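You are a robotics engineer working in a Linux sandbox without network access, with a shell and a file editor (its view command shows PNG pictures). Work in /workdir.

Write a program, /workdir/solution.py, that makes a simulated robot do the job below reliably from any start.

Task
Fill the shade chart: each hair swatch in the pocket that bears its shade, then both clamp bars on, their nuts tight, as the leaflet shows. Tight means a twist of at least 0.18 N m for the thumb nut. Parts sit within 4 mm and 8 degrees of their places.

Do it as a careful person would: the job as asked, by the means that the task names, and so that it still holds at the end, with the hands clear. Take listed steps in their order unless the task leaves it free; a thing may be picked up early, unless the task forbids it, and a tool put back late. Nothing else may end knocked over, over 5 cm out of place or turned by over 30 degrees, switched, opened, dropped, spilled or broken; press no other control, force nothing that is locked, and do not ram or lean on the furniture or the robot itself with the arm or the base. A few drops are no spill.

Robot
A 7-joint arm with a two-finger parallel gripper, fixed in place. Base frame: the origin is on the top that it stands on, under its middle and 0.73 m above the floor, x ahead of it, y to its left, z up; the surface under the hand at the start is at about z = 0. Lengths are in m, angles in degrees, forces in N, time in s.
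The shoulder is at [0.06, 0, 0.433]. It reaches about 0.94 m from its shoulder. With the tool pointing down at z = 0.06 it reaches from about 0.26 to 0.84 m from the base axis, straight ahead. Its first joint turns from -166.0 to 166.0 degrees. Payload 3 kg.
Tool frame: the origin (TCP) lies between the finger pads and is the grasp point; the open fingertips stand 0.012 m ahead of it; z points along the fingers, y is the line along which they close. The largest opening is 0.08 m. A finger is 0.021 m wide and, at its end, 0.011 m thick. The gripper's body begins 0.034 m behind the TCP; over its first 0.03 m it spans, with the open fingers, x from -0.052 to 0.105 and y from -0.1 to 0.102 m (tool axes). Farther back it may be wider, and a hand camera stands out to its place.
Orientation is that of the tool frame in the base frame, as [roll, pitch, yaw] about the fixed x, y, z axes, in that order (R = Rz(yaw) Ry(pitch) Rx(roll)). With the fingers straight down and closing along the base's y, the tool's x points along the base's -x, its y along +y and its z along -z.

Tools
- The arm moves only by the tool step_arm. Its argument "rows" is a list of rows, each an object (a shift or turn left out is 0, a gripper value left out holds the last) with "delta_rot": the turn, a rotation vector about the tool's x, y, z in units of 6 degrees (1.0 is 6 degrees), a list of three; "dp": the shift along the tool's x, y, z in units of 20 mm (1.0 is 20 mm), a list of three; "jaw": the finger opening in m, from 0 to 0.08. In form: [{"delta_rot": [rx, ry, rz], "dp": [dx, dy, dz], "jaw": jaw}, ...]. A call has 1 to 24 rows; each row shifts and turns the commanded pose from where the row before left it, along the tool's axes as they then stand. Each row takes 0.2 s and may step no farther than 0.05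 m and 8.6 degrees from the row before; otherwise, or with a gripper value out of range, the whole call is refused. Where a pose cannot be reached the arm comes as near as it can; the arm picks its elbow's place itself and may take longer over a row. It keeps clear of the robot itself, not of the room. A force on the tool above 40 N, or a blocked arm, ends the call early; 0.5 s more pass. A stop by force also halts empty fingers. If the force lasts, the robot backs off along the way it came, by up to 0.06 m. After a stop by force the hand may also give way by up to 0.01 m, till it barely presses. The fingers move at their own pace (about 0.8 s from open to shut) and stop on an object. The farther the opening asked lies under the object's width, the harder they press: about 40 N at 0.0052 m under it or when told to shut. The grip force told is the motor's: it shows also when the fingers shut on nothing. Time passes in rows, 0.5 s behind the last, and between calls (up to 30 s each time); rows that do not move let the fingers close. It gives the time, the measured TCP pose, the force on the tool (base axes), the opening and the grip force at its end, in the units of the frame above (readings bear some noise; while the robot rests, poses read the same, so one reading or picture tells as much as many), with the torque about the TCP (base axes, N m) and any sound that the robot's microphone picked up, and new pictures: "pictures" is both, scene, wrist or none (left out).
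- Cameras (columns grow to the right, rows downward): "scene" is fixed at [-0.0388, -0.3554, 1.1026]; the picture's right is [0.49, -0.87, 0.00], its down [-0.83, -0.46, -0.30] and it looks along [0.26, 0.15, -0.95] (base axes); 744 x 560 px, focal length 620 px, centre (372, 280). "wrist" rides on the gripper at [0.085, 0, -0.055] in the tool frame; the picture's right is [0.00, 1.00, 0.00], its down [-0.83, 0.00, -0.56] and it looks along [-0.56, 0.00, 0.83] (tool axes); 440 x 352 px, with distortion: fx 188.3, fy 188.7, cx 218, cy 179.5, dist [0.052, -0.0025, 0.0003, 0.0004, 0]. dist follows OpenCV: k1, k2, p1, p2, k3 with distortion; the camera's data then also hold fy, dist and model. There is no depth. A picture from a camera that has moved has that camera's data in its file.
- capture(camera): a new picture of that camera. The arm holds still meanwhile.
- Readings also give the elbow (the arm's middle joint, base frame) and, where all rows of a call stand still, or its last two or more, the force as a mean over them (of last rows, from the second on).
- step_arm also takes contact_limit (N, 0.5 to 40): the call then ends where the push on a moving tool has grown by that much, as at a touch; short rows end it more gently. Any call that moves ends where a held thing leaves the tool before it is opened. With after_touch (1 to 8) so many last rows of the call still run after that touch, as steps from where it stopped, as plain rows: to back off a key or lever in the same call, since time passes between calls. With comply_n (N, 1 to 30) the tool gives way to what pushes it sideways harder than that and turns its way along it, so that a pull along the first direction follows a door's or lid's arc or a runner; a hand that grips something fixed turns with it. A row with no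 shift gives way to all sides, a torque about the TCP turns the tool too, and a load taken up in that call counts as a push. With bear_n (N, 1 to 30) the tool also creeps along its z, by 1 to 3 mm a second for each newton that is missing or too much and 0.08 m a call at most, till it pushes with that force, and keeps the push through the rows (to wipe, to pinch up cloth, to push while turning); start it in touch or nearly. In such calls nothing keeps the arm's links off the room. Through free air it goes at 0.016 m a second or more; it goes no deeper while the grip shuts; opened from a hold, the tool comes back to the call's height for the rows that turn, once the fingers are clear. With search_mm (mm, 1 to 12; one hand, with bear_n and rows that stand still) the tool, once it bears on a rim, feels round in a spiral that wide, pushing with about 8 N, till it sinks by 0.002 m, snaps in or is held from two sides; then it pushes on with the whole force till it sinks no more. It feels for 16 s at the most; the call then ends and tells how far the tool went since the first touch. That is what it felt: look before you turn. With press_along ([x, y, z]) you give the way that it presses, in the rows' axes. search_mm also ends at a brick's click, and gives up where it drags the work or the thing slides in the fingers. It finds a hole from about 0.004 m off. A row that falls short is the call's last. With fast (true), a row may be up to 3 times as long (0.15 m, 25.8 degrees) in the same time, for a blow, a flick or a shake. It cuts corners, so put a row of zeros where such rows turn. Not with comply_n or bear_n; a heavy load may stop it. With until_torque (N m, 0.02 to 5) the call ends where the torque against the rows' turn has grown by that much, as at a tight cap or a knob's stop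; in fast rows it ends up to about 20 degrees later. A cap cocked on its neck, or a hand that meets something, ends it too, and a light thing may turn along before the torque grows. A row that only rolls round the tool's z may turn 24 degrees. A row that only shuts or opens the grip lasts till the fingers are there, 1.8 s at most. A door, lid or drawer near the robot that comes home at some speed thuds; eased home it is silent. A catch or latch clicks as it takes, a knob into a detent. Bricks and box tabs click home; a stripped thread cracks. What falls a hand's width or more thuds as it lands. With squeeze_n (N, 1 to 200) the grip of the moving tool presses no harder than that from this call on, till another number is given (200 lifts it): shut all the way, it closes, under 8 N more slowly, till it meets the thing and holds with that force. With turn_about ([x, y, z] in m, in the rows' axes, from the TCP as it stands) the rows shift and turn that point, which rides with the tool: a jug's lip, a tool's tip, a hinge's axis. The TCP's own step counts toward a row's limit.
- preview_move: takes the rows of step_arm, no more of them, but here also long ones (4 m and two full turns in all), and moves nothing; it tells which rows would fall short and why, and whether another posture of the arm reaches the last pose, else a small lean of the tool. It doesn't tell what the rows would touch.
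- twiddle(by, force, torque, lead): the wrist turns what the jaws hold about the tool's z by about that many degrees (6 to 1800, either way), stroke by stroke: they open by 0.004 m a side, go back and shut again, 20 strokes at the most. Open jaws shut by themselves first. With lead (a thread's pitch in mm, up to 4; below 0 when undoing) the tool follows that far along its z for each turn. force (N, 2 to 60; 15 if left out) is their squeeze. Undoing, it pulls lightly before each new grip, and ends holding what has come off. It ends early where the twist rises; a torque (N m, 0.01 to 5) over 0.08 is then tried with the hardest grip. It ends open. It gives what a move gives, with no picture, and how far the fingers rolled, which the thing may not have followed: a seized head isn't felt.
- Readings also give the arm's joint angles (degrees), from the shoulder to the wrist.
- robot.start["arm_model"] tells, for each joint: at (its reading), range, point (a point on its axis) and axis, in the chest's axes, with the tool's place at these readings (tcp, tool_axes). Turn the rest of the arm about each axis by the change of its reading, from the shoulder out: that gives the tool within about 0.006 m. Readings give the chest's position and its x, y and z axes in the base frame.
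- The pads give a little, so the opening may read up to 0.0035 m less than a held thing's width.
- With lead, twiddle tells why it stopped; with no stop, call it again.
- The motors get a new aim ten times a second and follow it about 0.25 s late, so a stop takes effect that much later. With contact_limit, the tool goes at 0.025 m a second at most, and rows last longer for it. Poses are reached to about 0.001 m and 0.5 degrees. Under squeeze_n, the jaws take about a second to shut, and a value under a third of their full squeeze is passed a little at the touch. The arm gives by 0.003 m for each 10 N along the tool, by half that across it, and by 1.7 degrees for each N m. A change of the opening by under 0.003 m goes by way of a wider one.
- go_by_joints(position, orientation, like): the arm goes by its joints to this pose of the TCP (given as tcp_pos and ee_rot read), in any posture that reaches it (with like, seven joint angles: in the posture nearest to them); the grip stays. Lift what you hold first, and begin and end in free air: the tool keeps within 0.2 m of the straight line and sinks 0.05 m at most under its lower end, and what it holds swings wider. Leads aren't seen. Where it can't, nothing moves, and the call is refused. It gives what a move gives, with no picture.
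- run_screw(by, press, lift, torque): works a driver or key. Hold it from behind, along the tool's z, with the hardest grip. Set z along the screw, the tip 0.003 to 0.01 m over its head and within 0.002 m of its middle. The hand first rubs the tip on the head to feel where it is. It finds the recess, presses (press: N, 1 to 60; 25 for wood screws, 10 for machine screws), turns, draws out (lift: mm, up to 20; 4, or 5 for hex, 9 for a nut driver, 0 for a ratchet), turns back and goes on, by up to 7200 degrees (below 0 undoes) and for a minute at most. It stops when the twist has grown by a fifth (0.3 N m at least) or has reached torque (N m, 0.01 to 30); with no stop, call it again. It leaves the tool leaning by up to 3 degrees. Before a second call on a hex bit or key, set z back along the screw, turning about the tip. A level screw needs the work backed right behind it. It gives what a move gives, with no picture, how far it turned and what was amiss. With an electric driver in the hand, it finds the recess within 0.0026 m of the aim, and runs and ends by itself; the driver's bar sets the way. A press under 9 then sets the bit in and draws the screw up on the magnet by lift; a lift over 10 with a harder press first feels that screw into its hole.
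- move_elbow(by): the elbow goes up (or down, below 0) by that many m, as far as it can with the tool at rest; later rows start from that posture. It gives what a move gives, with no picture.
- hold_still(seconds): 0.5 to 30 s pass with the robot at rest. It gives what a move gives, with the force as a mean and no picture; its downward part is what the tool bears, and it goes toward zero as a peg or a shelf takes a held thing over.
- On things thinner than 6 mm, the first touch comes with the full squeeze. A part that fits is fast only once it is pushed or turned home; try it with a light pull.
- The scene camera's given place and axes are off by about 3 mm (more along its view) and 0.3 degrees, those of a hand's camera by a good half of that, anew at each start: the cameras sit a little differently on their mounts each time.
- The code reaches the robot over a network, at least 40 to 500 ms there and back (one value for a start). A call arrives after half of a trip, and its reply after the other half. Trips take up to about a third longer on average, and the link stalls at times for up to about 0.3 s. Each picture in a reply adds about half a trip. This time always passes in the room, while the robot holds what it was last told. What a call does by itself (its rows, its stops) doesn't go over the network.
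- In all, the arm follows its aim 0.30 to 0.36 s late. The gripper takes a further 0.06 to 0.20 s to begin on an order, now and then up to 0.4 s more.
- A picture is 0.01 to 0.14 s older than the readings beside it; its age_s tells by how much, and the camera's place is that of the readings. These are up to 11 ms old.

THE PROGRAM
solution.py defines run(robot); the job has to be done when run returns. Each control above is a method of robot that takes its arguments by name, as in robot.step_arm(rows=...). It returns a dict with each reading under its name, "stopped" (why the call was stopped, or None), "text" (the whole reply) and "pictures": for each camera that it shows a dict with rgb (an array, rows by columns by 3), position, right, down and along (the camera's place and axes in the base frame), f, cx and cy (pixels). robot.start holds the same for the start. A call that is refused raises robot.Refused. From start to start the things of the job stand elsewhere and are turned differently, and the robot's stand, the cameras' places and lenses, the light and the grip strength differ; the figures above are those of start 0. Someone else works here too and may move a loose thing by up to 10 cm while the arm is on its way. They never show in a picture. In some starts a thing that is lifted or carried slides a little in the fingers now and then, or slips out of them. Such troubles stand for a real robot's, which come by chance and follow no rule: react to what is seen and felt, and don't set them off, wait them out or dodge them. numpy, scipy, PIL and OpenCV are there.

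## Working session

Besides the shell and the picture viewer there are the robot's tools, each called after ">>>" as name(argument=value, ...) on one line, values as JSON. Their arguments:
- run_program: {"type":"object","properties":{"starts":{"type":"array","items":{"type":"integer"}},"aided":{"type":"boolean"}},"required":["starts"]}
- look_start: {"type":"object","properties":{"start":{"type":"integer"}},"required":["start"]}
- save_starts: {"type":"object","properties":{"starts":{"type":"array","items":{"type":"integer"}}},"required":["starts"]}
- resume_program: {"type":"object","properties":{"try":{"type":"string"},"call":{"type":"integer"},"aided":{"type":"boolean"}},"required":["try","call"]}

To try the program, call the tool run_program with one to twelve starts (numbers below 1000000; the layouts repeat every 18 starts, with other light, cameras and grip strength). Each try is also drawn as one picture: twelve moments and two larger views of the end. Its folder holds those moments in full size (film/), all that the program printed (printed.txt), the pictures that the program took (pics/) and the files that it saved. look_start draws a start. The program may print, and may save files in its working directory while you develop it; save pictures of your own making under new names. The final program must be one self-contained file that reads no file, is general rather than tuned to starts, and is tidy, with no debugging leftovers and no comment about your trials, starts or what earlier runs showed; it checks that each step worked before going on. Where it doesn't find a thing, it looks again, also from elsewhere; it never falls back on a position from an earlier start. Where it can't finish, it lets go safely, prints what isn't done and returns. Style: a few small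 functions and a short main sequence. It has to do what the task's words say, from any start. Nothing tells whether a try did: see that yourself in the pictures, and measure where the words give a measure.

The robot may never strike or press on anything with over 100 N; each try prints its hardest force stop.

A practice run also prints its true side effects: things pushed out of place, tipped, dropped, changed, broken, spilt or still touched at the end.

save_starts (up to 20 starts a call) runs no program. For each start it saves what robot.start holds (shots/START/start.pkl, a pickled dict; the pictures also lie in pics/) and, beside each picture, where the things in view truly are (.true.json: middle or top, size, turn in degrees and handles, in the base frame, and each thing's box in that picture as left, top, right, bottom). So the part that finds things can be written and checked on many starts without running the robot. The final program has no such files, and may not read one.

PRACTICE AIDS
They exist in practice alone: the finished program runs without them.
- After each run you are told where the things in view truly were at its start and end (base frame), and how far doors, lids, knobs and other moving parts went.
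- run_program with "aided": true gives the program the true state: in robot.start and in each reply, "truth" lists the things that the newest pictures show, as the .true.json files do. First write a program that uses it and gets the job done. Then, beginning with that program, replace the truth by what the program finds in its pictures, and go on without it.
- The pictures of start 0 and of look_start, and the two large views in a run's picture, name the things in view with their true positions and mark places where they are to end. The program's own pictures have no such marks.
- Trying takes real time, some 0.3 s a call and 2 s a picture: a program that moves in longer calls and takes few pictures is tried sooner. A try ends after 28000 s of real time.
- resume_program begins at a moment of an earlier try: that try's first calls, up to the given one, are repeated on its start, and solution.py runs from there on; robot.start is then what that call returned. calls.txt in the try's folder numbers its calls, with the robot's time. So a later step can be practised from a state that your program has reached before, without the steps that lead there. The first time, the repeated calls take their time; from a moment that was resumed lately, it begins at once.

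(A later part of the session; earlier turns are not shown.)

```bash
cd /workdir/dev; cat src/e_job.py; cat dbg.py; cat x10.py
```

```text
# ---------------------------------------------------------------- picking up and setting down

@dataclass(eq=False)
class Grip:
    """A hand pose in a part's frame, the opening to come with and the part's width between the fingers."""
    pose: np.ndarray
    opening: float
    width: float


def tips(x, height, heading, lean):
    """The hand pose whose lowest fingertip corner stands at this height; lengths in mm."""
    angle = np.radians(lean)
    return hand_pose(x * MM, 0, (height + 12 * np.cos(angle) + 10.5 * abs(np.sin(angle))) * MM, heading, lean)


LEANS = (0, 15, 30, -15, -30)
FITTING = {'swatch': [Grip(tips(x, height, 0, lean), opening, 0.018) for opening in (0.03, 0.024)
                      for lean, x, height in ((20, 13, 5.2), (25, 12.3, 5.5), (30, 11.7, 6), (10, 14, 5.8), (38, 10.3, 7.5))],
           'bar': [Grip(tips(x, 2, 0, lean), 0.028, 0.016) for x in (0, 30, 60, 90) for lean in (10, 20, 30, 40)],
           'nut': [Grip(tips(0, 3.5, 0, lean), opening, 0.026) for opening in (0.04, 0.033) for lean in (20, 30, 10, 40)]}
MOVING = {'swatch': [Grip(tips(x, height, heading, lean), opening, width) for x, height, headings, opening, width in (
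              (0, 6, (0, 180), 0.027, 0.018), (-28, 3, (90, -90), 0.08, 0.07),
              (0, 13.5, (0, 180), 0.025, 0.018), (-44, 3, (0, 180), 0.036, 0.027)) for lean in LEANS for heading in headings],
          'bar': [Grip(tips(x, 2, 0, lean), 0.028, 0.016) for x in (0, 30, -30, 60, -60, 90, -90) for lean in (0, 20, 40)],
          'nut': [Grip(tips(0, height, 0, lean), 0.035, 0.026) for height in (4, 13) for lean in LEANS]}
ROLLING = {'swatch': [Grip(tips(-28, 3, heading, -25), 0.08, 0.07) for heading in (90, -90)],
           'nut': [Grip(tips(0, 4, 0, -25), 0.042, 0.026)]}
TURNS = {'swatch': [0], 'bar': [0, 180], 'nut': range(0, 360, 15)}


def turned(part, grip):
    """The poses in which a part looks the same, those with the least roll of the hand first."""
    turns = (0, 180) if (part.kind, part.quarters) == ('nut', 1) else TURNS[part.kind]
    return sorted((part.pose @ level(heading=turn) for turn in turns), key=lambda pose: abs(polar(pose @ grip.pose)[3]))


def grip_slack(bench, pose, grip, others):
    """The room for gripping a part at this pose, between the other things."""
    room = 3 * clearance(pose @ grip.pose @ fingers(grip.opening), others) - 0.002
    return room if room < 0 else min(room, bench.access(pose @ grip.pose, grip.opening))


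def choose_grip(bench, part, grips):
    """The grip with the most room and the part's pose for it, or None; grips come with the room they have elsewhere."""
    others = bench.low_things(but=part)
    options = ((grip, pose, room) for grip, room in grips if room > 0 for pose in turned(part, grip))
    best = roomiest(options, lambda option: min(option[2], grip_slack(bench, option[1], option[0], others)))
    return best and best[:2]


def pick(bench, part, grip, pose):
    """Grips a part that lies at the pose."""
    arm, goal = bench.arm, pose @ grip.pose
    bench.go(raised(goal, 0.018), grip.opening)
    arm.trim(raised(goal, 0.018))
    arm.lower(goal[2, 3], 5, 0.005)
    if arm.pose[2, 3] > goal[2, 3] + 0.0025:
        bench.shunned.append(polar(goal))
        raise Setback('the fingers met something on the way down')
    arm.grip(0, picture=True, squeeze_n=200)
    width = arm.gap
    note('gripped', width)  #DBG
    if abs(width - grip.width + 0.001) > 0.003:
        arm.grip(grip.opening)
        raise Setback(f'the fingers closed to {width / MM:.0f} mm')
    lying = level(*arm.pose[:2, 3], pose[2, 3], heading_of(arm.pose) - heading_of(grip.pose)) @ level(-grip.pose[0, 3])
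    bench.loose.remove(part)
    bench.held = Part(part.kind, between(arm.pose, lying), colour=part.colour)


def measure_hold(bench):
    """Finds where between the fingers the part has been gripped, and keeps the picture of its top."""
    held, view = bench.held, bench.view()
    shift = slide(view, held.kind, view.tool @ held.pose, 0.004)
    note('slide', None if shift is None else shift * 1e3, truth_gap(Part(held.kind, view.tool @ held.pose @ level(shift or 0))))  #DBG
    if shift is None:
        raise Setback('its edge does not show between the fingers')
    held.pose = held.pose @ level(shift)
    held.face = face_of(view, view.tool @ held.pose)


def release(bench):
    """Opens just enough to let go, and gives the part that was held."""
    part, bench.held = bench.held, None
    bench.arm.grip(min(bench.arm.gap + 0.0045, 0.08))
    return part


def free_spots(bench):
    """Places on the table with their headings, those near the hand and pointing away from the robot first."""
    spots = [(from_polar(azimuth, radius, 0, 0, 0)[:2, 3], azimuth, turn) for azimuth in range(-120, 121, 3)
             for radius in np.arange(0.3, 0.55, 0.025) for turn in range(-90, 91, 30)]
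    spots.sort(key=lambda spot: np.linalg.norm(spot[0] - bench.arm.pose[:2, 3]) + 0.001 * abs(spot[2]))
    return (level(*place, 0, azimuth + turn) for place, azimuth, turn in spots if bench.table.find_simplex(place) >= 0)


def park(bench, next_grip=None, roll=0):
    """Sets the held part down where the next grip has room, rolled by an angle about the line between the fingers."""
    arm, held, low = bench.arm, bench.held, bench.low_things()
    axis = level(z=0.009, heading=heading_of(np.linalg.inv(held.pose)))
    hold = Grip(axis @ twist(turn=(0, roll, 0)) @ np.linalg.inv(held.pose @ axis), min(arm.gap + 0.005, 0.08), arm.gap)

    def slack(spot):
        room = clearance(spot @ SHAPES[held.kind], low) - 0.01
        for grip in (next_grip or FITTING[held.kind][0], hold):
            room = room if room < 0 else min(room, grip_slack(bench, spot, grip, low))
        return room if room < 0 else min(room, bench.access(spot @ hold.pose, hold.opening, bench.load()))
    spot = roomiest(free_spots(bench), slack)
    if spot is None:
        raise Setback('there is no room to set it down')
    bench.go(raised(spot @ hold.pose, 0.025))
    arm.lower(arm.aim[2, 3] - 0.03, 3)
    bench.check_hold()
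    part = release(bench)
    part.pose = spot
    bench.loose.append(part)
    return part


def anywhere(grips):
    return [(grip, PLENTY) for grip in grips]


def make_room(bench, part, next_grip=None):
    """Moves a part that is hard to get at to a free spot, or else the neighbour that is in the way."""
    for other in sorted(bench.loose, key=lambda other: (other is not part, clearance(other.boxes(), part.boxes())))[:3]:
        found = choose_grip(bench, other, anywhere(MOVING[other.kind]))
        if found:
            note('move', other.kind, MOVING[other.kind].index(found[0]), other is part)  #DBG
            pick(bench, other, *found)
            return park(bench, next_grip if other is part else None)
    raise Setback('there is no room for the fingers')


def set_upright(bench, part):
    """Rolls a part that lies on its side or its top, a quarter turn at a time."""
    found = choose_grip(bench, part, anywhere(ROLLING[part.kind]))
    if not found:
        return make_room(bench, part, ROLLING[part.kind][0])
    grip, pose = found
    for _ in range(part.quarters):
        pick(bench, part, grip, pose)
        part = park(bench, grip, 80)
        pose = part.pose


# ---------------------------------------------------------------- fitting

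HOVER = {'swatch': 0.024, 'bar': 0.032, 'nut': 0.022}
DEPTH = {'swatch': 0.0012, 'bar': 0.0015, 'nut': 0.008}


def look_at(bench, part):
    """Looks at a part from close by, and gives it as it lies now."""
    azimuth, radius = polar(part.pose @ hand_pose(0, 0, 0, 0))[:2]
    heading = heading_of(turned(part, FITTING[part.kind][0])[0])
    spot = part.pose[:2, 3]
    viewpoints = [level(*spot, 0, heading) @ hand_pose(0.04, 0, 0.1, 0, 15),
                  from_polar(azimuth, max(radius + 0.06, 0.34), 0.1, 0, 30),
                  *(level(*spot, 0, azimuth + roll) @ hand_pose(0.02, 0, z, 0, 0) for z in (0.12, 0.2) for roll in (0, 90, -90, 180))]
    for pose in itertools.islice((pose for pose in viewpoints if bench.slack(pose, 0.04, passing=True) >= PLENTY), 2):
        view = bench.look(pose)
        bars = [refit_bar(view, bench.tint, other) or other for other in bench.loose if other.kind == 'bar']
        seen = [other for other in bench.sightings([view], bars) if other not in bench.loose
                and (other.kind == 'bar' or apart(other.pose, part.pose) < 0.09)]
        bench.loose = distinct(seen + bench.loose)
        for other in seen:
            if other.kind == part.kind and apart(other.pose, part.pose) < 0.02:
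                note('seen', other.kind, other.pose[:2, 3] * 1e3, heading_of(other.pose), other.score, truth_gap(other))  #DBG
                return other
    raise Setback('it does not lie where it was seen')


def seat_for(bench, seat, grip, pose):
    """The hand pose that puts a part, held at this pose in the hand, in its seat, and the room there."""
    load = pose @ SHAPES[seat.kind]

    def slack(goal):
        room = bench.slack(goal, grip.width + 0.005, load)
        return room if room < 0 else min(room, bench.access(raised(goal, HOVER[seat.kind]), grip.width, load))
    goal = roomiest((place @ np.linalg.inv(pose) for place in turned(seat, grip)[:5]), slack)
    return goal, -1 if goal is None else slack(goal)


def insert(bench, seat, grip):
    """Carries the held part to its seat and puts it in."""
    arm, held = bench.arm, bench.held
    goal, _ = seat_for(bench, seat, grip, held.pose)
    if goal is None:
        raise Setback('there is no room at its place')
    above = raised(goal, HOVER[seat.kind])
    view = bench.look(above)
    note('carried', arm.gap, likeness(view, held.face, view.tool @ held.pose, 0.5), likeness(view, held.face, view.tool @ held.pose, 6))  #DBG
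    if seat.kind == 'swatch' and likeness(view, held.face, view.tool @ held.pose, 0.5) < 0.5:
        raise Setback('it has shifted between the fingers')
    arm.trim(above)
    bench.check_hold()
    arm.lower(goal[2, 3] - 0.002, 10)
    bench.check_hold()
    note('lowered', (arm.pose[:3, 3] - goal[:3, 3]) @ bench.chart[:3, :3] * 1e3, arm.reply['wrist_force'])  #DBG
    if arm.pose[2, 3] > goal[2, 3] + DEPTH[seat.kind]:
        arm.feel_in(4, 10)
        note('felt', (arm.pose[:3, 3] - goal[:3, 3]) @ bench.chart[:3, :3] * 1e3, str(arm.reply['stopped'])[:60])  #DBG
    if arm.pose[2, 3] > goal[2, 3] + DEPTH[seat.kind] + 0.001:
        raise Setback('it did not go in')


def check_seat(bench, seat, grip):
    """Lets go of the part in the seat and looks at it; one that does not sit right is gripped again."""
    arm, part = bench.arm, release(bench)
    pose = arm.pose @ part.pose
    part.pose = level(*pose[:2, 3], seat.pose[2, 3], heading_of(pose))
    if seat.kind == 'swatch':
        view = bench.look(bench.way_up(arm.aim, arm.gap)[0])
        note('sits', likeness(view, part.face, seat.pose, 2), likeness(view, part.face, seat.pose, 6))  #DBG
        sits = likeness(view, part.face, seat.pose, 2) > 0.4
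    else:
        sits = bar_sits(bench.look(bench.chart @ hand_pose(*OVER_CHART[0])), bench.tint, seat.pose)
    if not sits:
        bench.loose.append(part)
        pick(bench, part, grip, part.pose)
        raise Setback('it does not sit right')


def attempt(bench, seat):
    """One go at a seat; tells whether it is filled now, or whether its part was only made ready."""
    part = bench.part_for(seat) and look_at(bench, bench.part_for(seat))
    if part is None:
        raise Setback('it is not to be seen')
    if seat.kind == 'swatch' and part is not bench.part_for(seat):
        return False
    if part.quarters:
        set_upright(bench, part)
        return False
    grips = ((grip, seat_for(bench, seat, grip, np.linalg.inv(grip.pose))[1]) for grip in FITTING[part.kind])
    found = choose_grip(bench, part, grips)
    if not found:
        make_room(bench, part)
        return False
    note('grip', FITTING[part.kind].index(found[0]), polar(found[0].pose)[4], found[0].pose[0, 3], found[0].opening)  #DBG
    pick(bench, part, *found)
    measure_hold(bench)
    insert(bench, seat, found[0])
    if seat.kind == 'nut':
        release(bench)
    else:
        check_seat(bench, seat, found[0])
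    return True


def fill(bench, seats):
    """Brings the right parts to the seats. After a setback, a seat waits till the others have had their turn."""
    waiting, lost_track = list(seats), False
    for _ in range(3 * len(seats) + 10):
        seat = waiting[0]
        note('=====', seat.name)  #DBG
        try:
            if bench.held is not None:
                park(bench)
            if lost_track:
                bench.search(seat)
                lost_track = False
            if attempt(bench, seat):
                bench.empty.remove(seat)
                bench.filled.append(waiting.pop(0))
        except Setback as setback:
            print(f'{seat.name}: {setback}')
            note('SETBACK', seat.name, setback)  #DBG
            waiting, lost_track = waiting[1:] + [seat], lost_track or bench.held is None
        if not waiting:
            return
    raise Setback(f'{waiting[0].name} could not be fitted')


# ---------------------------------------------------------------- tightening

TIGHT = 0.3
LEAST_TURN, USUAL_TURN, MOST_TURN = 1400, 2400, 4000


def on_nut(seat, heading, lean):
    return level(*seat.pose[:3, 3], heading) @ tips(0, 4.5, 0, lean)


def stroke_range(bench, seat, lean):
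    """The hand's headings between which it can swing round a nut at this lean."""
    azimuth = polar(seat.pose @ hand_pose(0, 0, 0, 0))[0]

    def fits(way, angle):
        return bench.slack(on_nut(seat, azimuth + way * angle, lean), 0.036) > 0.002
    return [azimuth + way * max(itertools.takewhile(partial(fits, way), range(0, 91, 5)), default=0) for way in (1, -1)]


def swing(arm, seat, lean, heading, step):
    """The poses of a swing round the nut from where the hand is; the first stands still, for the fingers to move."""
    now = heading_of(arm.aim)
    now = polar(arm.aim)[0] + wrapped(now - polar(arm.aim)[0])
    return [arm.aim, *(on_nut(seat, at, lean) for at in np.linspace(now, heading, int(abs(heading - now) / step) + 2)[1:])]


def pull_tight(arm, poses):
    """Turns the nut on step by step with the hardest grip; tells whether it came to bear the twist that is tight."""
    idle, before = arm.reply['ft_torque'][2], 0
    arm.grip(0, squeeze_n=200)
    for pose in poses:
        arm.follow([pose])
        borne = arm.reply['ft_torque'][2] - idle
        note('twist', round(borne, 2))  #DBG
        if min(before, borne) > TIGHT:
            return True
        before = borne
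    return False


def tighten(bench, seat):
    """Screws a nut that stands on its stud down, by strokes about the stud's axis with a light grip, and pulls it tight."""
    arm = bench.arm
    lean, first, last = max(((lean, *stroke_range(bench, seat, lean)) for lean in (0, 10, 20, 30, 40)),
                            key=lambda stroke: stroke[1] - stroke[2] - 2 * stroke[0])
    note('range', lean, first, last)  #DBG
    to, middle = partial(swing, arm, seat, lean), (first + last) / 2
    arm.follow([arm.aim, *line(arm.aim, on_nut(seat, middle, lean), 0.003)], 0.036)
    arm.trim(on_nut(seat, middle, lean))
    turned, resists, tight = 0, False, False
    while not tight and turned < MOST_TURN and first > last:
        arm.follow(to(first, 20), 0.035, fast=True)
        if resists or turned > USUAL_TURN:
            tight, resists = pull_tight(arm, to(last, 3)[1:21]), False
        else:
            resists = not arm.follow(to(last, 8), 0, squeeze_n=12, until_torque=0.13)
        turned += wrapped(first - heading_of(arm.aim) - 90) + 90
        note('stroke', round(turned), resists, tight, arm.gap)  #DBG
        if arm.gap < 0.02:
            break
    arm.follow(to(middle, 8), 0.035)
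    if not tight or turned < LEAST_TURN:
        raise Setback(f'the {seat.name} ' + ('is stuck before it is down' if tight else 'does not get tight'))


# ---------------------------------------------------------------- the job

def withdraw(bench):
    """Sets down what the hand still holds, and takes the hand clear of everything."""
    arm = bench.arm
    with suppress(Setback):
        if bench.held is not None:
            park(bench)
    if bench.held is not None:
        arm.lower(0.02, 3)
        release(bench)
    with suppress(Setback):
        bench.go(from_polar(polar(arm.aim)[0], 0.38, 0.3, 0, 0))


def run(robot):
    bench, tightened = Bench(robot), []
    try:
        bench.study()
        seats = list(bench.empty)
        for step in (seats[:6], seats[6:12], seats[12:14]):
            fill(bench, step)
            bench.look_over_chart()  #DBG
        for seat in seats[14:]:
            fill(bench, [seat])
            tighten(bench, seat)
            tightened.append(seat)
        print('The chart is filled, both bars are on and both nuts are tight.')
    except (Setback, robot.Refused) as trouble:
        missing = ', '.join(seat.name for seat in bench.empty) if bench.empty or bench.filled else 'all parts'
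        print(f'Not done, because {trouble}. Not fitted: {missing or "none"}. Nuts not tight: {2 - len(tightened)}.')
    withdraw(bench)


import pickle, time, traceback
np.set_printoptions(suppress=True, precision=2, linewidth=220)
_S = {'n': 0, 'clock': 0, 'log': [], 'truth': None, 'file': None}
def note(*a):
    if _S['file'] is None: return
    print(f"[{_S['n']:4d} {_S['clock']:6.1f}]", *[round(float(x), 4) if isinstance(x, (float, np.floating)) else x for x in a], file=_S['file'], flush=True)
def truth_gap(part):
    best = None
    for t in _S['truth'] or []:
        if part.kind in t['name']:
            sw = part.kind == 'swatch'
            P = level(*t['centre'][:2], 0, t['yaw'] + (90 if sw else 0)) @ level(.028 if sw else 0)
            if best is None or apart(P, part.pose) < best[0]:
                e = between(P, part.pose); best = (apart(P, part.pose), t['name'], (e[:2, 3] * 1e3).round(1), round(heading_of(e), 1))
    return best and best[1:]
class _Spy:
    def __init__(self, robot): self._r = robot; self.start = robot.start; self.Refused = robot.Refused
    def __getattr__(self, name):
        def call(**k):
            try: r = getattr(self._r, name)(**k)
            finally: _S['n'] += 1
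            _S['clock'] = r.get('clock', _S['clock'])
            if r.get('truth'): _S['truth'] = r['truth']
            c = dict(r)
            if c.get('pictures'): c['pictures'] = {n: {a: b for a, b in p.items() if a != 'rgb'} for n, p in c['pictures'].items()}
            _S['log'].append((_S['n'], name, k, c))
            if name == 'preview_move' and 'every row is in reach' not in r['text']: note('PREVIEW', r['text'][:200].replace('\n', ' '))
            if r.get('sound') or 'sound' in r['text']: note('SOUND', [l for l in r['text'].split('\n') if 'sound' in l])
            return r
        return call
_run = run
_Bench_init = Bench.__init__
def _init(self, robot): _Bench_init(self, robot); _S['bench'] = self
Bench.__init__ = _init
def run(robot):
    _S['file'] = open('log.txt', 'w'); t = time.time()
    try: _run(_Spy(robot))
    except Exception: note(traceback.format_exc()); print(traceback.format_exc()[-300:])
    finally:
        note('END real', time.time() - t, 'cpu', time.process_time())
        b = _S.get('bench')
        pickle.dump({'log': _S['log'], 'bench': b and {k: ([vars(p) if isinstance(p, Part) else p for p in v] if isinstance(v, list) else v) for k, v in vars(b).items() if k not in ('arm', 'held', 'table')}}, open('log.pkl', 'wb'))


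def job(robot):
    """drops parts on the chart and photographs them"""
    bench = Bench(robot); bench.study(); seats = list(bench.empty); arm = bench.arm
    rng = np.random.default_rng(int(abs(bench.chart[0, 3]) * 1e7))
    n = int(rng.integers(2, 9))
    fill(bench, seats[:min(n, 6)])
    if n > 6: fill(bench, seats[6:n])
    note('CLEAN'); bench.look_over_chart()
    todo = [[s] for s in seats[n:]][:5] + [[seats[14]], [seats[15]], [seats[12]]]
    for (seat,) in todo:
        try:
            if bench.held is not None: park(bench)
            part = bench.part_for(seat) and look_at(bench, bench.part_for(seat))
            found = part and choose_grip(bench, part, anywhere(FITTING[part.kind]))
            if not found: continue
            pick(bench, part, *found)
            for k in range(50):
                side = rng.choice([-1, 1])
                goal = bench.chart @ hand_pose(rng.uniform(-.07, .11), side * rng.uniform(.03, .175), rng.uniform(.085, .12), rng.uniform(-50, 50), 20)
                if bench.slack(goal, .03, bench.load(), True) >= PLENTY: break
            bench.go(goal)
            bench.held = None; arm.grip(arm.gap + .02)
            if seat.kind == 'swatch': bench.empty.remove(seat)
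            bench.look(bench.chart @ hand_pose(*OVER_CHART[0]))
            T = min((t for t in _S['truth'] if seat.kind in t['name'] and not any(np.linalg.norm(np.array(t['centre'][:2]) - placed(f.pose, (-.028, 0, 0))[:2]) < .006 for f in bench.filled) and not any(t['name'] == o['name'] and np.linalg.norm(np.array(t['centre']) - o['centre']) < .01 for o in _S.setdefault('old', []))),
                    key=lambda t: np.linalg.norm(np.array(t['centre'][:2]) - placed(goal, (.02, 0, 0))[:2]))
            _S['old'].append(T)
            note('DROP', seat.name, part.colour, T)
            _S.setdefault('drops', []).append({'n': _S['n'], 'kind': seat.kind, 'colour': part.colour, 'shade': seat.colour, 'truth': T})
            azimuth = polar(level(*T['centre']) @ hand_pose(0, 0, 0, 0))[0]
            bench.look_from(level(*T['centre'][:2], 0, azimuth + roll) @ hand_pose(0.04, 0, 0.11, 0, 15) for roll in (-50, 0, 50))
        except Setback as e: note('SETBACK', e)
    note('ALL'); bench.look_over_chart(); bench.look_around(*ARCS[0])
    pickle.dump(_S.get('drops'), open('drops.pkl', 'wb'))
_run = job
```

```bash
cd /workdir/dev; cat q7.py; cat lg.py; cat show.py; cat fake.py; cat h1.py; ls ../runs | tail -30
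```

```text
from lg import *
from sol import *
import time
ORDER='black brown gold cream grey orange red pink purple blue teal green'.split()
def report(p,T,kind):
    c,h=np.array(T['centre']),T['yaw']+(90 if kind=='swatch' else 0)
    mid=p.pose[:3,3]+(p.pose[:3,0]*.012 if kind=='swatch' else 0)
    e=level(heading=-h)[:3,:3]@(mid-c)*1e3
    return f"{p.score:.2f} e={e.round()} dh={wrapped(heading_of(p.pose)-h):.0f} p={np.degrees(np.arcsin(p.pose[2,0])):.0f}"
for s in sys.argv[1:]:
    R=Run(s);B=R.bench;fs=list(R.files)
    b=Bench.__new__(Bench);b.__dict__.update(B);b.filled=[]
    V=[View(R.reply(n),B['mount']) for n in fs[:6]]
    P=[p for p in b.sightings(V) if p.kind=='swatch'];sh=pocket_shades([View(R.reply(n),B['mount']) for n in fs[:12]],B['chart'])
    i,j=linear_sum_assignment(np.array([[shade_gap(p.colour,c) for p in P] for c in sh]));hair={ORDER[a]:P[k] for a,k in zip(i,j)}
    filled=solids(Part(p['kind'],p['pose']) for p in B['filled']);known=np.concatenate([B['board'],filled]);hidden=np.concatenate([B['leaflet'],STAND])
    nall=[int(l[1:5]) for l in open(R.dir+'/log.txt') if 'ALL' in l][0]
    last=[n for n in fs if n>nall];VA=[View(R.reply(n),B['mount']) for n in last]
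    TA={}
    for n in last:
        for t in R.by[n][3]['truth']: TA[t['name'],tuple(np.round(t['centre'],3))]=t
    TA=[t for t in TA.values() if any(k in t['name'] for k in SHAPES)]
    def part(t):
        k=[k for k in SHAPES if k in t['name']][0];sw=k=='swatch'
        return Part(k,level(*t['centre'][:2],t['centre'][2]-(.006 if k=='bar' else .009),t['yaw']+90*sw)@level(.028*sw))
    for T in TA:
        p=part(T)
        if (T['centre'][2]<.0095 and T['tilt']<3) or (p.kind=='swatch' and any(apart(p.pose,f['pose'])<.004 and abs(T['centre'][2]-.019)<.002 for f in B['filled'])): continue
        like=hair[T['name'].split()[0]] if p.kind=='swatch' else p
        kn=np.concatenate([known,solids(part(t) for t in TA if t is not T and (t['centre'][2]<.0095 or (t['name']==T['name'])))])
        t=time.time();f=find_stray(VA,B['tint'],like,kn,hidden,(.3,0),.52)
        g=find_stray(VA,B['tint'],like,kn,hidden,f.pose[:2,3],.2 if p.kind=='bar' else .06)
        print(f"{s[-2:]} {T['name'][:6]:6s} z{T['centre'][2]*1e3:.0f} t{T['tilt']:3d} |",report(f,T,p.kind),'|',report(g,T,p.kind),round(time.time()-t),flush=True)
import pickle,glob,cv2,numpy as np,sys
from show import sheet
class Run:
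    def __init__(s,name):
        s.dir=glob.glob(f'/workdir/runs/{name}*')[0] if not name.startswith('/') else name
        d=pickle.load(open(s.dir+'/log.pkl','rb'));s.log=d['log'];s.bench=d['bench']
        files=sorted(glob.glob(s.dir+'/pics/*_wrist.png'),key=lambda f:int(f.split('/')[-1].split('_')[0]))
        P=[e for e in s.log if e[3].get('pictures') and 'wrist' in e[3]['pictures']]
        files=files[len(files)-len(P):]
        s.files={e[0]:f for e,f in zip(P,files)};s.by={e[0]:e for e in s.log}
    def reply(s,n):
        r=s.by[n][3]
        if n in s.files: r['pictures']['wrist']['rgb']=cv2.imread(s.files[n])[:,:,::-1].copy()
        return r
    def rgb(s,n): return s.reply(n)['pictures']['wrist']['rgb']
    def calls(s,a,b):
        for n,name,k,r in s.log:
            if a<=n<=b and name!='preview_move':
                print(n,r['clock'],name,len(k.get('rows',[])),{x:y for x,y in k.items() if x not in('rows','press_along')},r['tcp_pos'],r['ee_rot'],r['wrist_force'],r['ft_torque'],r['finger_gap'],r['gripper_force'],(r['stopped'] or '')[:60],[l for l in r['text'].split('\n') if not l.startswith(('clock','tcp','ee_','wrist','ft_','finger','gripper','joint','elbow','chest','stopped','picture','truth'))])
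if __name__=='__main__':
    R=Run(sys.argv[1])
    if sys.argv[2]=='calls': R.calls(int(sys.argv[3]),int(sys.argv[4]))
    elif sys.argv[2]=='list': print(list(R.files))
    else:
        ims=[R.rgb(int(n)).copy() for n in sys.argv[2].split(',')]
        if len(sys.argv)>5:
            x0,y0,x1,y1=map(int,sys.argv[5].split(','));ims=[i[y0:y1,x0:x1].copy() for i in ims]
        sheet(ims,int(sys.argv[3]),float(sys.argv[4]),'s1')
import sys,pickle,cv2,numpy as np
from geo import save
def sheet(ims,cols,scale,name='s'):
    ims=[cv2.resize(i,None,fx=scale,fy=scale,interpolation=cv2.INTER_CUBIC) for i in ims]
    H=max(i.shape[0] for i in ims);W=max(i.shape[1] for i in ims)
    ims=[cv2.copyMakeBorder(i,0,H-i.shape[0],0,W-i.shape[1],0) for i in ims]
    while len(ims)%cols: ims.append(ims[0]*0)
    save(name,np.vstack([np.hstack(ims[i:i+cols]) for i in range(0,len(ims),cols)]))
if __name__=='__main__':
    S=pickle.load(open(f'/workdir/runs/{sys.argv[1]}/shots.pkl','rb'))
    idx=[int(i) for i in sys.argv[2].split(',')]
    sheet([S[i]['pictures']['wrist']['rgb'] for i in idx],int(sys.argv[3]),float(sys.argv[4]),sys.argv[5] if len(sys.argv)>5 else 's')
"""kinematic stand-in for the robot: exercises the planning only"""
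import sys,pickle,time,io,contextlib
import numpy as np, sol
from sol import *
L=pickle.load(open('/workdir/dev/layouts.pkl','rb'))
ORDER='black brown gold cream grey orange red pink purple blue teal green'.split()
class Fake:
    class Refused(Exception): pass
    def __init__(s):
        s.pose=hand_pose(.484,.035,.268,0);s.gap=.08;s.roll=0;s.n=0;s.rows=0;s.width=None;s.path=[];s.start=s.reply()
    def reply(s,stopped=None):
        return {'tcp_pos':s.pose[:3,3].tolist(),'ee_rot':Rotation.from_matrix(s.pose[:3,:3]).as_euler('xyz',degrees=True).tolist(),'finger_gap':s.gap,'stopped':stopped,'text':'','joint angles':[0]*6+[-s.roll],'wrist_force':[0,0,0],'ft_torque':[0,0,0],'gripper_force':0,'clock':0,'pictures':{'wrist':{'position':[0,0,0],'right':[1,0,0],'down':[0,1,0],'along':[0,0,1]}}}
    def step_arm(s,rows,**k):
        s.n+=1;s.rows+=len(rows);assert 1<=len(rows)<=24
        for r in rows:
            d,w=np.array(r.get('dp',[0,0,0]))*.02,np.array(r.get('delta_rot',[0,0,0]))*6;f=3 if k.get('fast') else 1
            assert np.linalg.norm(d)<=.05*f and np.linalg.norm(w)<=8.6*f,(d,w)
            s.pose=s.pose@twist(d,w);s.path.append(s.pose)
            if 'jaw' in r: s.gap=r['jaw'] if r['jaw'] or not s.width else s.width-.001
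        return s.reply()
    def preview_move(s,rows): return {'text':'every row is in reach'}
def layout(i,turn=0,shift=(0,0),seed=None):
    chart,lf,parts=L[i];G=level(*shift,0,turn)
    return G@chart,G@lf,[(k,n,G@p) for k,n,p in parts]
def setup(lay):
    chart,lf,parts=lay;robot=Fake();bench=Bench(robot)
    bench.board,bench.leaflet,bench.chart=chart@CHART,lf@LEAFLET,chart
    bench.loose=[Part(k,p,1,np.array([0,ORDER.index(n),0.])+LOOP_TO_PATCH if n else None,n) for k,n,p in parts]
    bench.table=Delaunay([chart[:2,3],*(placed(part.pose,lattice([-30,30],[-30,30],[0]))[k,:2] for part in bench.loose for k in range(4))])
    bench.empty=[Part('swatch',chart@level(x*MM,y*MM,.01),colour=np.array([0,k,0.]),name=f'swatch {k+1}') for k,(x,y) in enumerate(POCKETS)]
    bench.empty+=[Part(kind,chart@level(x*MM,0,z,90),name=f'{row} {kind}') for kind,z in (('bar',.029),('nut',.041)) for x,row in zip(ROWS,('far','near'))]
    return robot,bench
from fake import *
sol.View=lambda r,m:type('V',(),{'colour':None,'tool':tool_pose(r)})();sol.slide=lambda *a:0.;sol.refit_bar=lambda *a:None;sol.face_of=lambda *a:0;sol.likeness=lambda *a:1;sol.bar_sits=lambda *a:True
Bench.sightings=lambda s,v,b=None:[Part(p.kind,p.pose,1,p.colour,p.name,None,p.quarters) for p in s.loose]
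Bench.look_around=lambda s,*a:[]
Arm.raise_elbow=lambda s:None
sol.pull_tight=lambda arm,poses:(arm.grip(0),arm.follow(poses))[1]
_pick=sol.pick
def pick(bench,part,grip,pose):
    bench.arm.robot.width=grip.width
    for n,G in (('',FITTING),('m',MOVING),('r',ROLLING)):
        if grip in G.get(part.kind,[]): ev.append(f'{n}{part.kind[0]}{G[part.kind].index(grip)}')
    return _pick(bench,part,grip,pose)
sol.pick=pick
def nt(*a):
    if a[0]=='go' and a[3]>2: ev.append('~')
    if a[0]=='range': ev.append(f'({a[1]},{round(a[2]-a[3])})')
    if a[0]=='SETBACK': ev.append(f'[{a[1]}: {a[2]}]')
sol.note=nt
def trial(lay,label,over=()):
    global ev
    robot,bench=setup(lay);ev=[];t=time.time();seats=list(bench.empty)
    for k in over: bench.loose[k].quarters=2*(bench.loose[k].kind!='bar')
    try:
        with contextlib.redirect_stdout(io.StringIO()):
            for step in (seats[:6], seats[6:12], seats[12:14]): fill(bench, step)
            for seat in seats[14:]: fill(bench,[seat]);tighten(bench,seat)
    except Setback as e: ev.append(f'FAIL {e}')
    withdraw(bench)
    print(label,' '.join(e for e in ev if e!='~' and not(e[0] in 'sbn' and e[1:].isdigit()))[:330],'|',ev.count('~'),robot.rows,round(time.time()-t),flush=True)
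if __name__=='__main__':
    for i in map(int,sys.argv[1:]): trial(layout(i),i)
016_start1
017_start0
017_start16
017_start3
017_start8
018_start0
019_start0
019_start3
019_start4
019_start9
020_start18
020_start19
020_start20
020_start21
020_start22
020_start23
020_start24
020_start26
020_start28
020_start34
021_start18
021_start19
021_start20
021_start21
021_start22
021_start23
021_start24
021_start28
021_start34
021_start7
```

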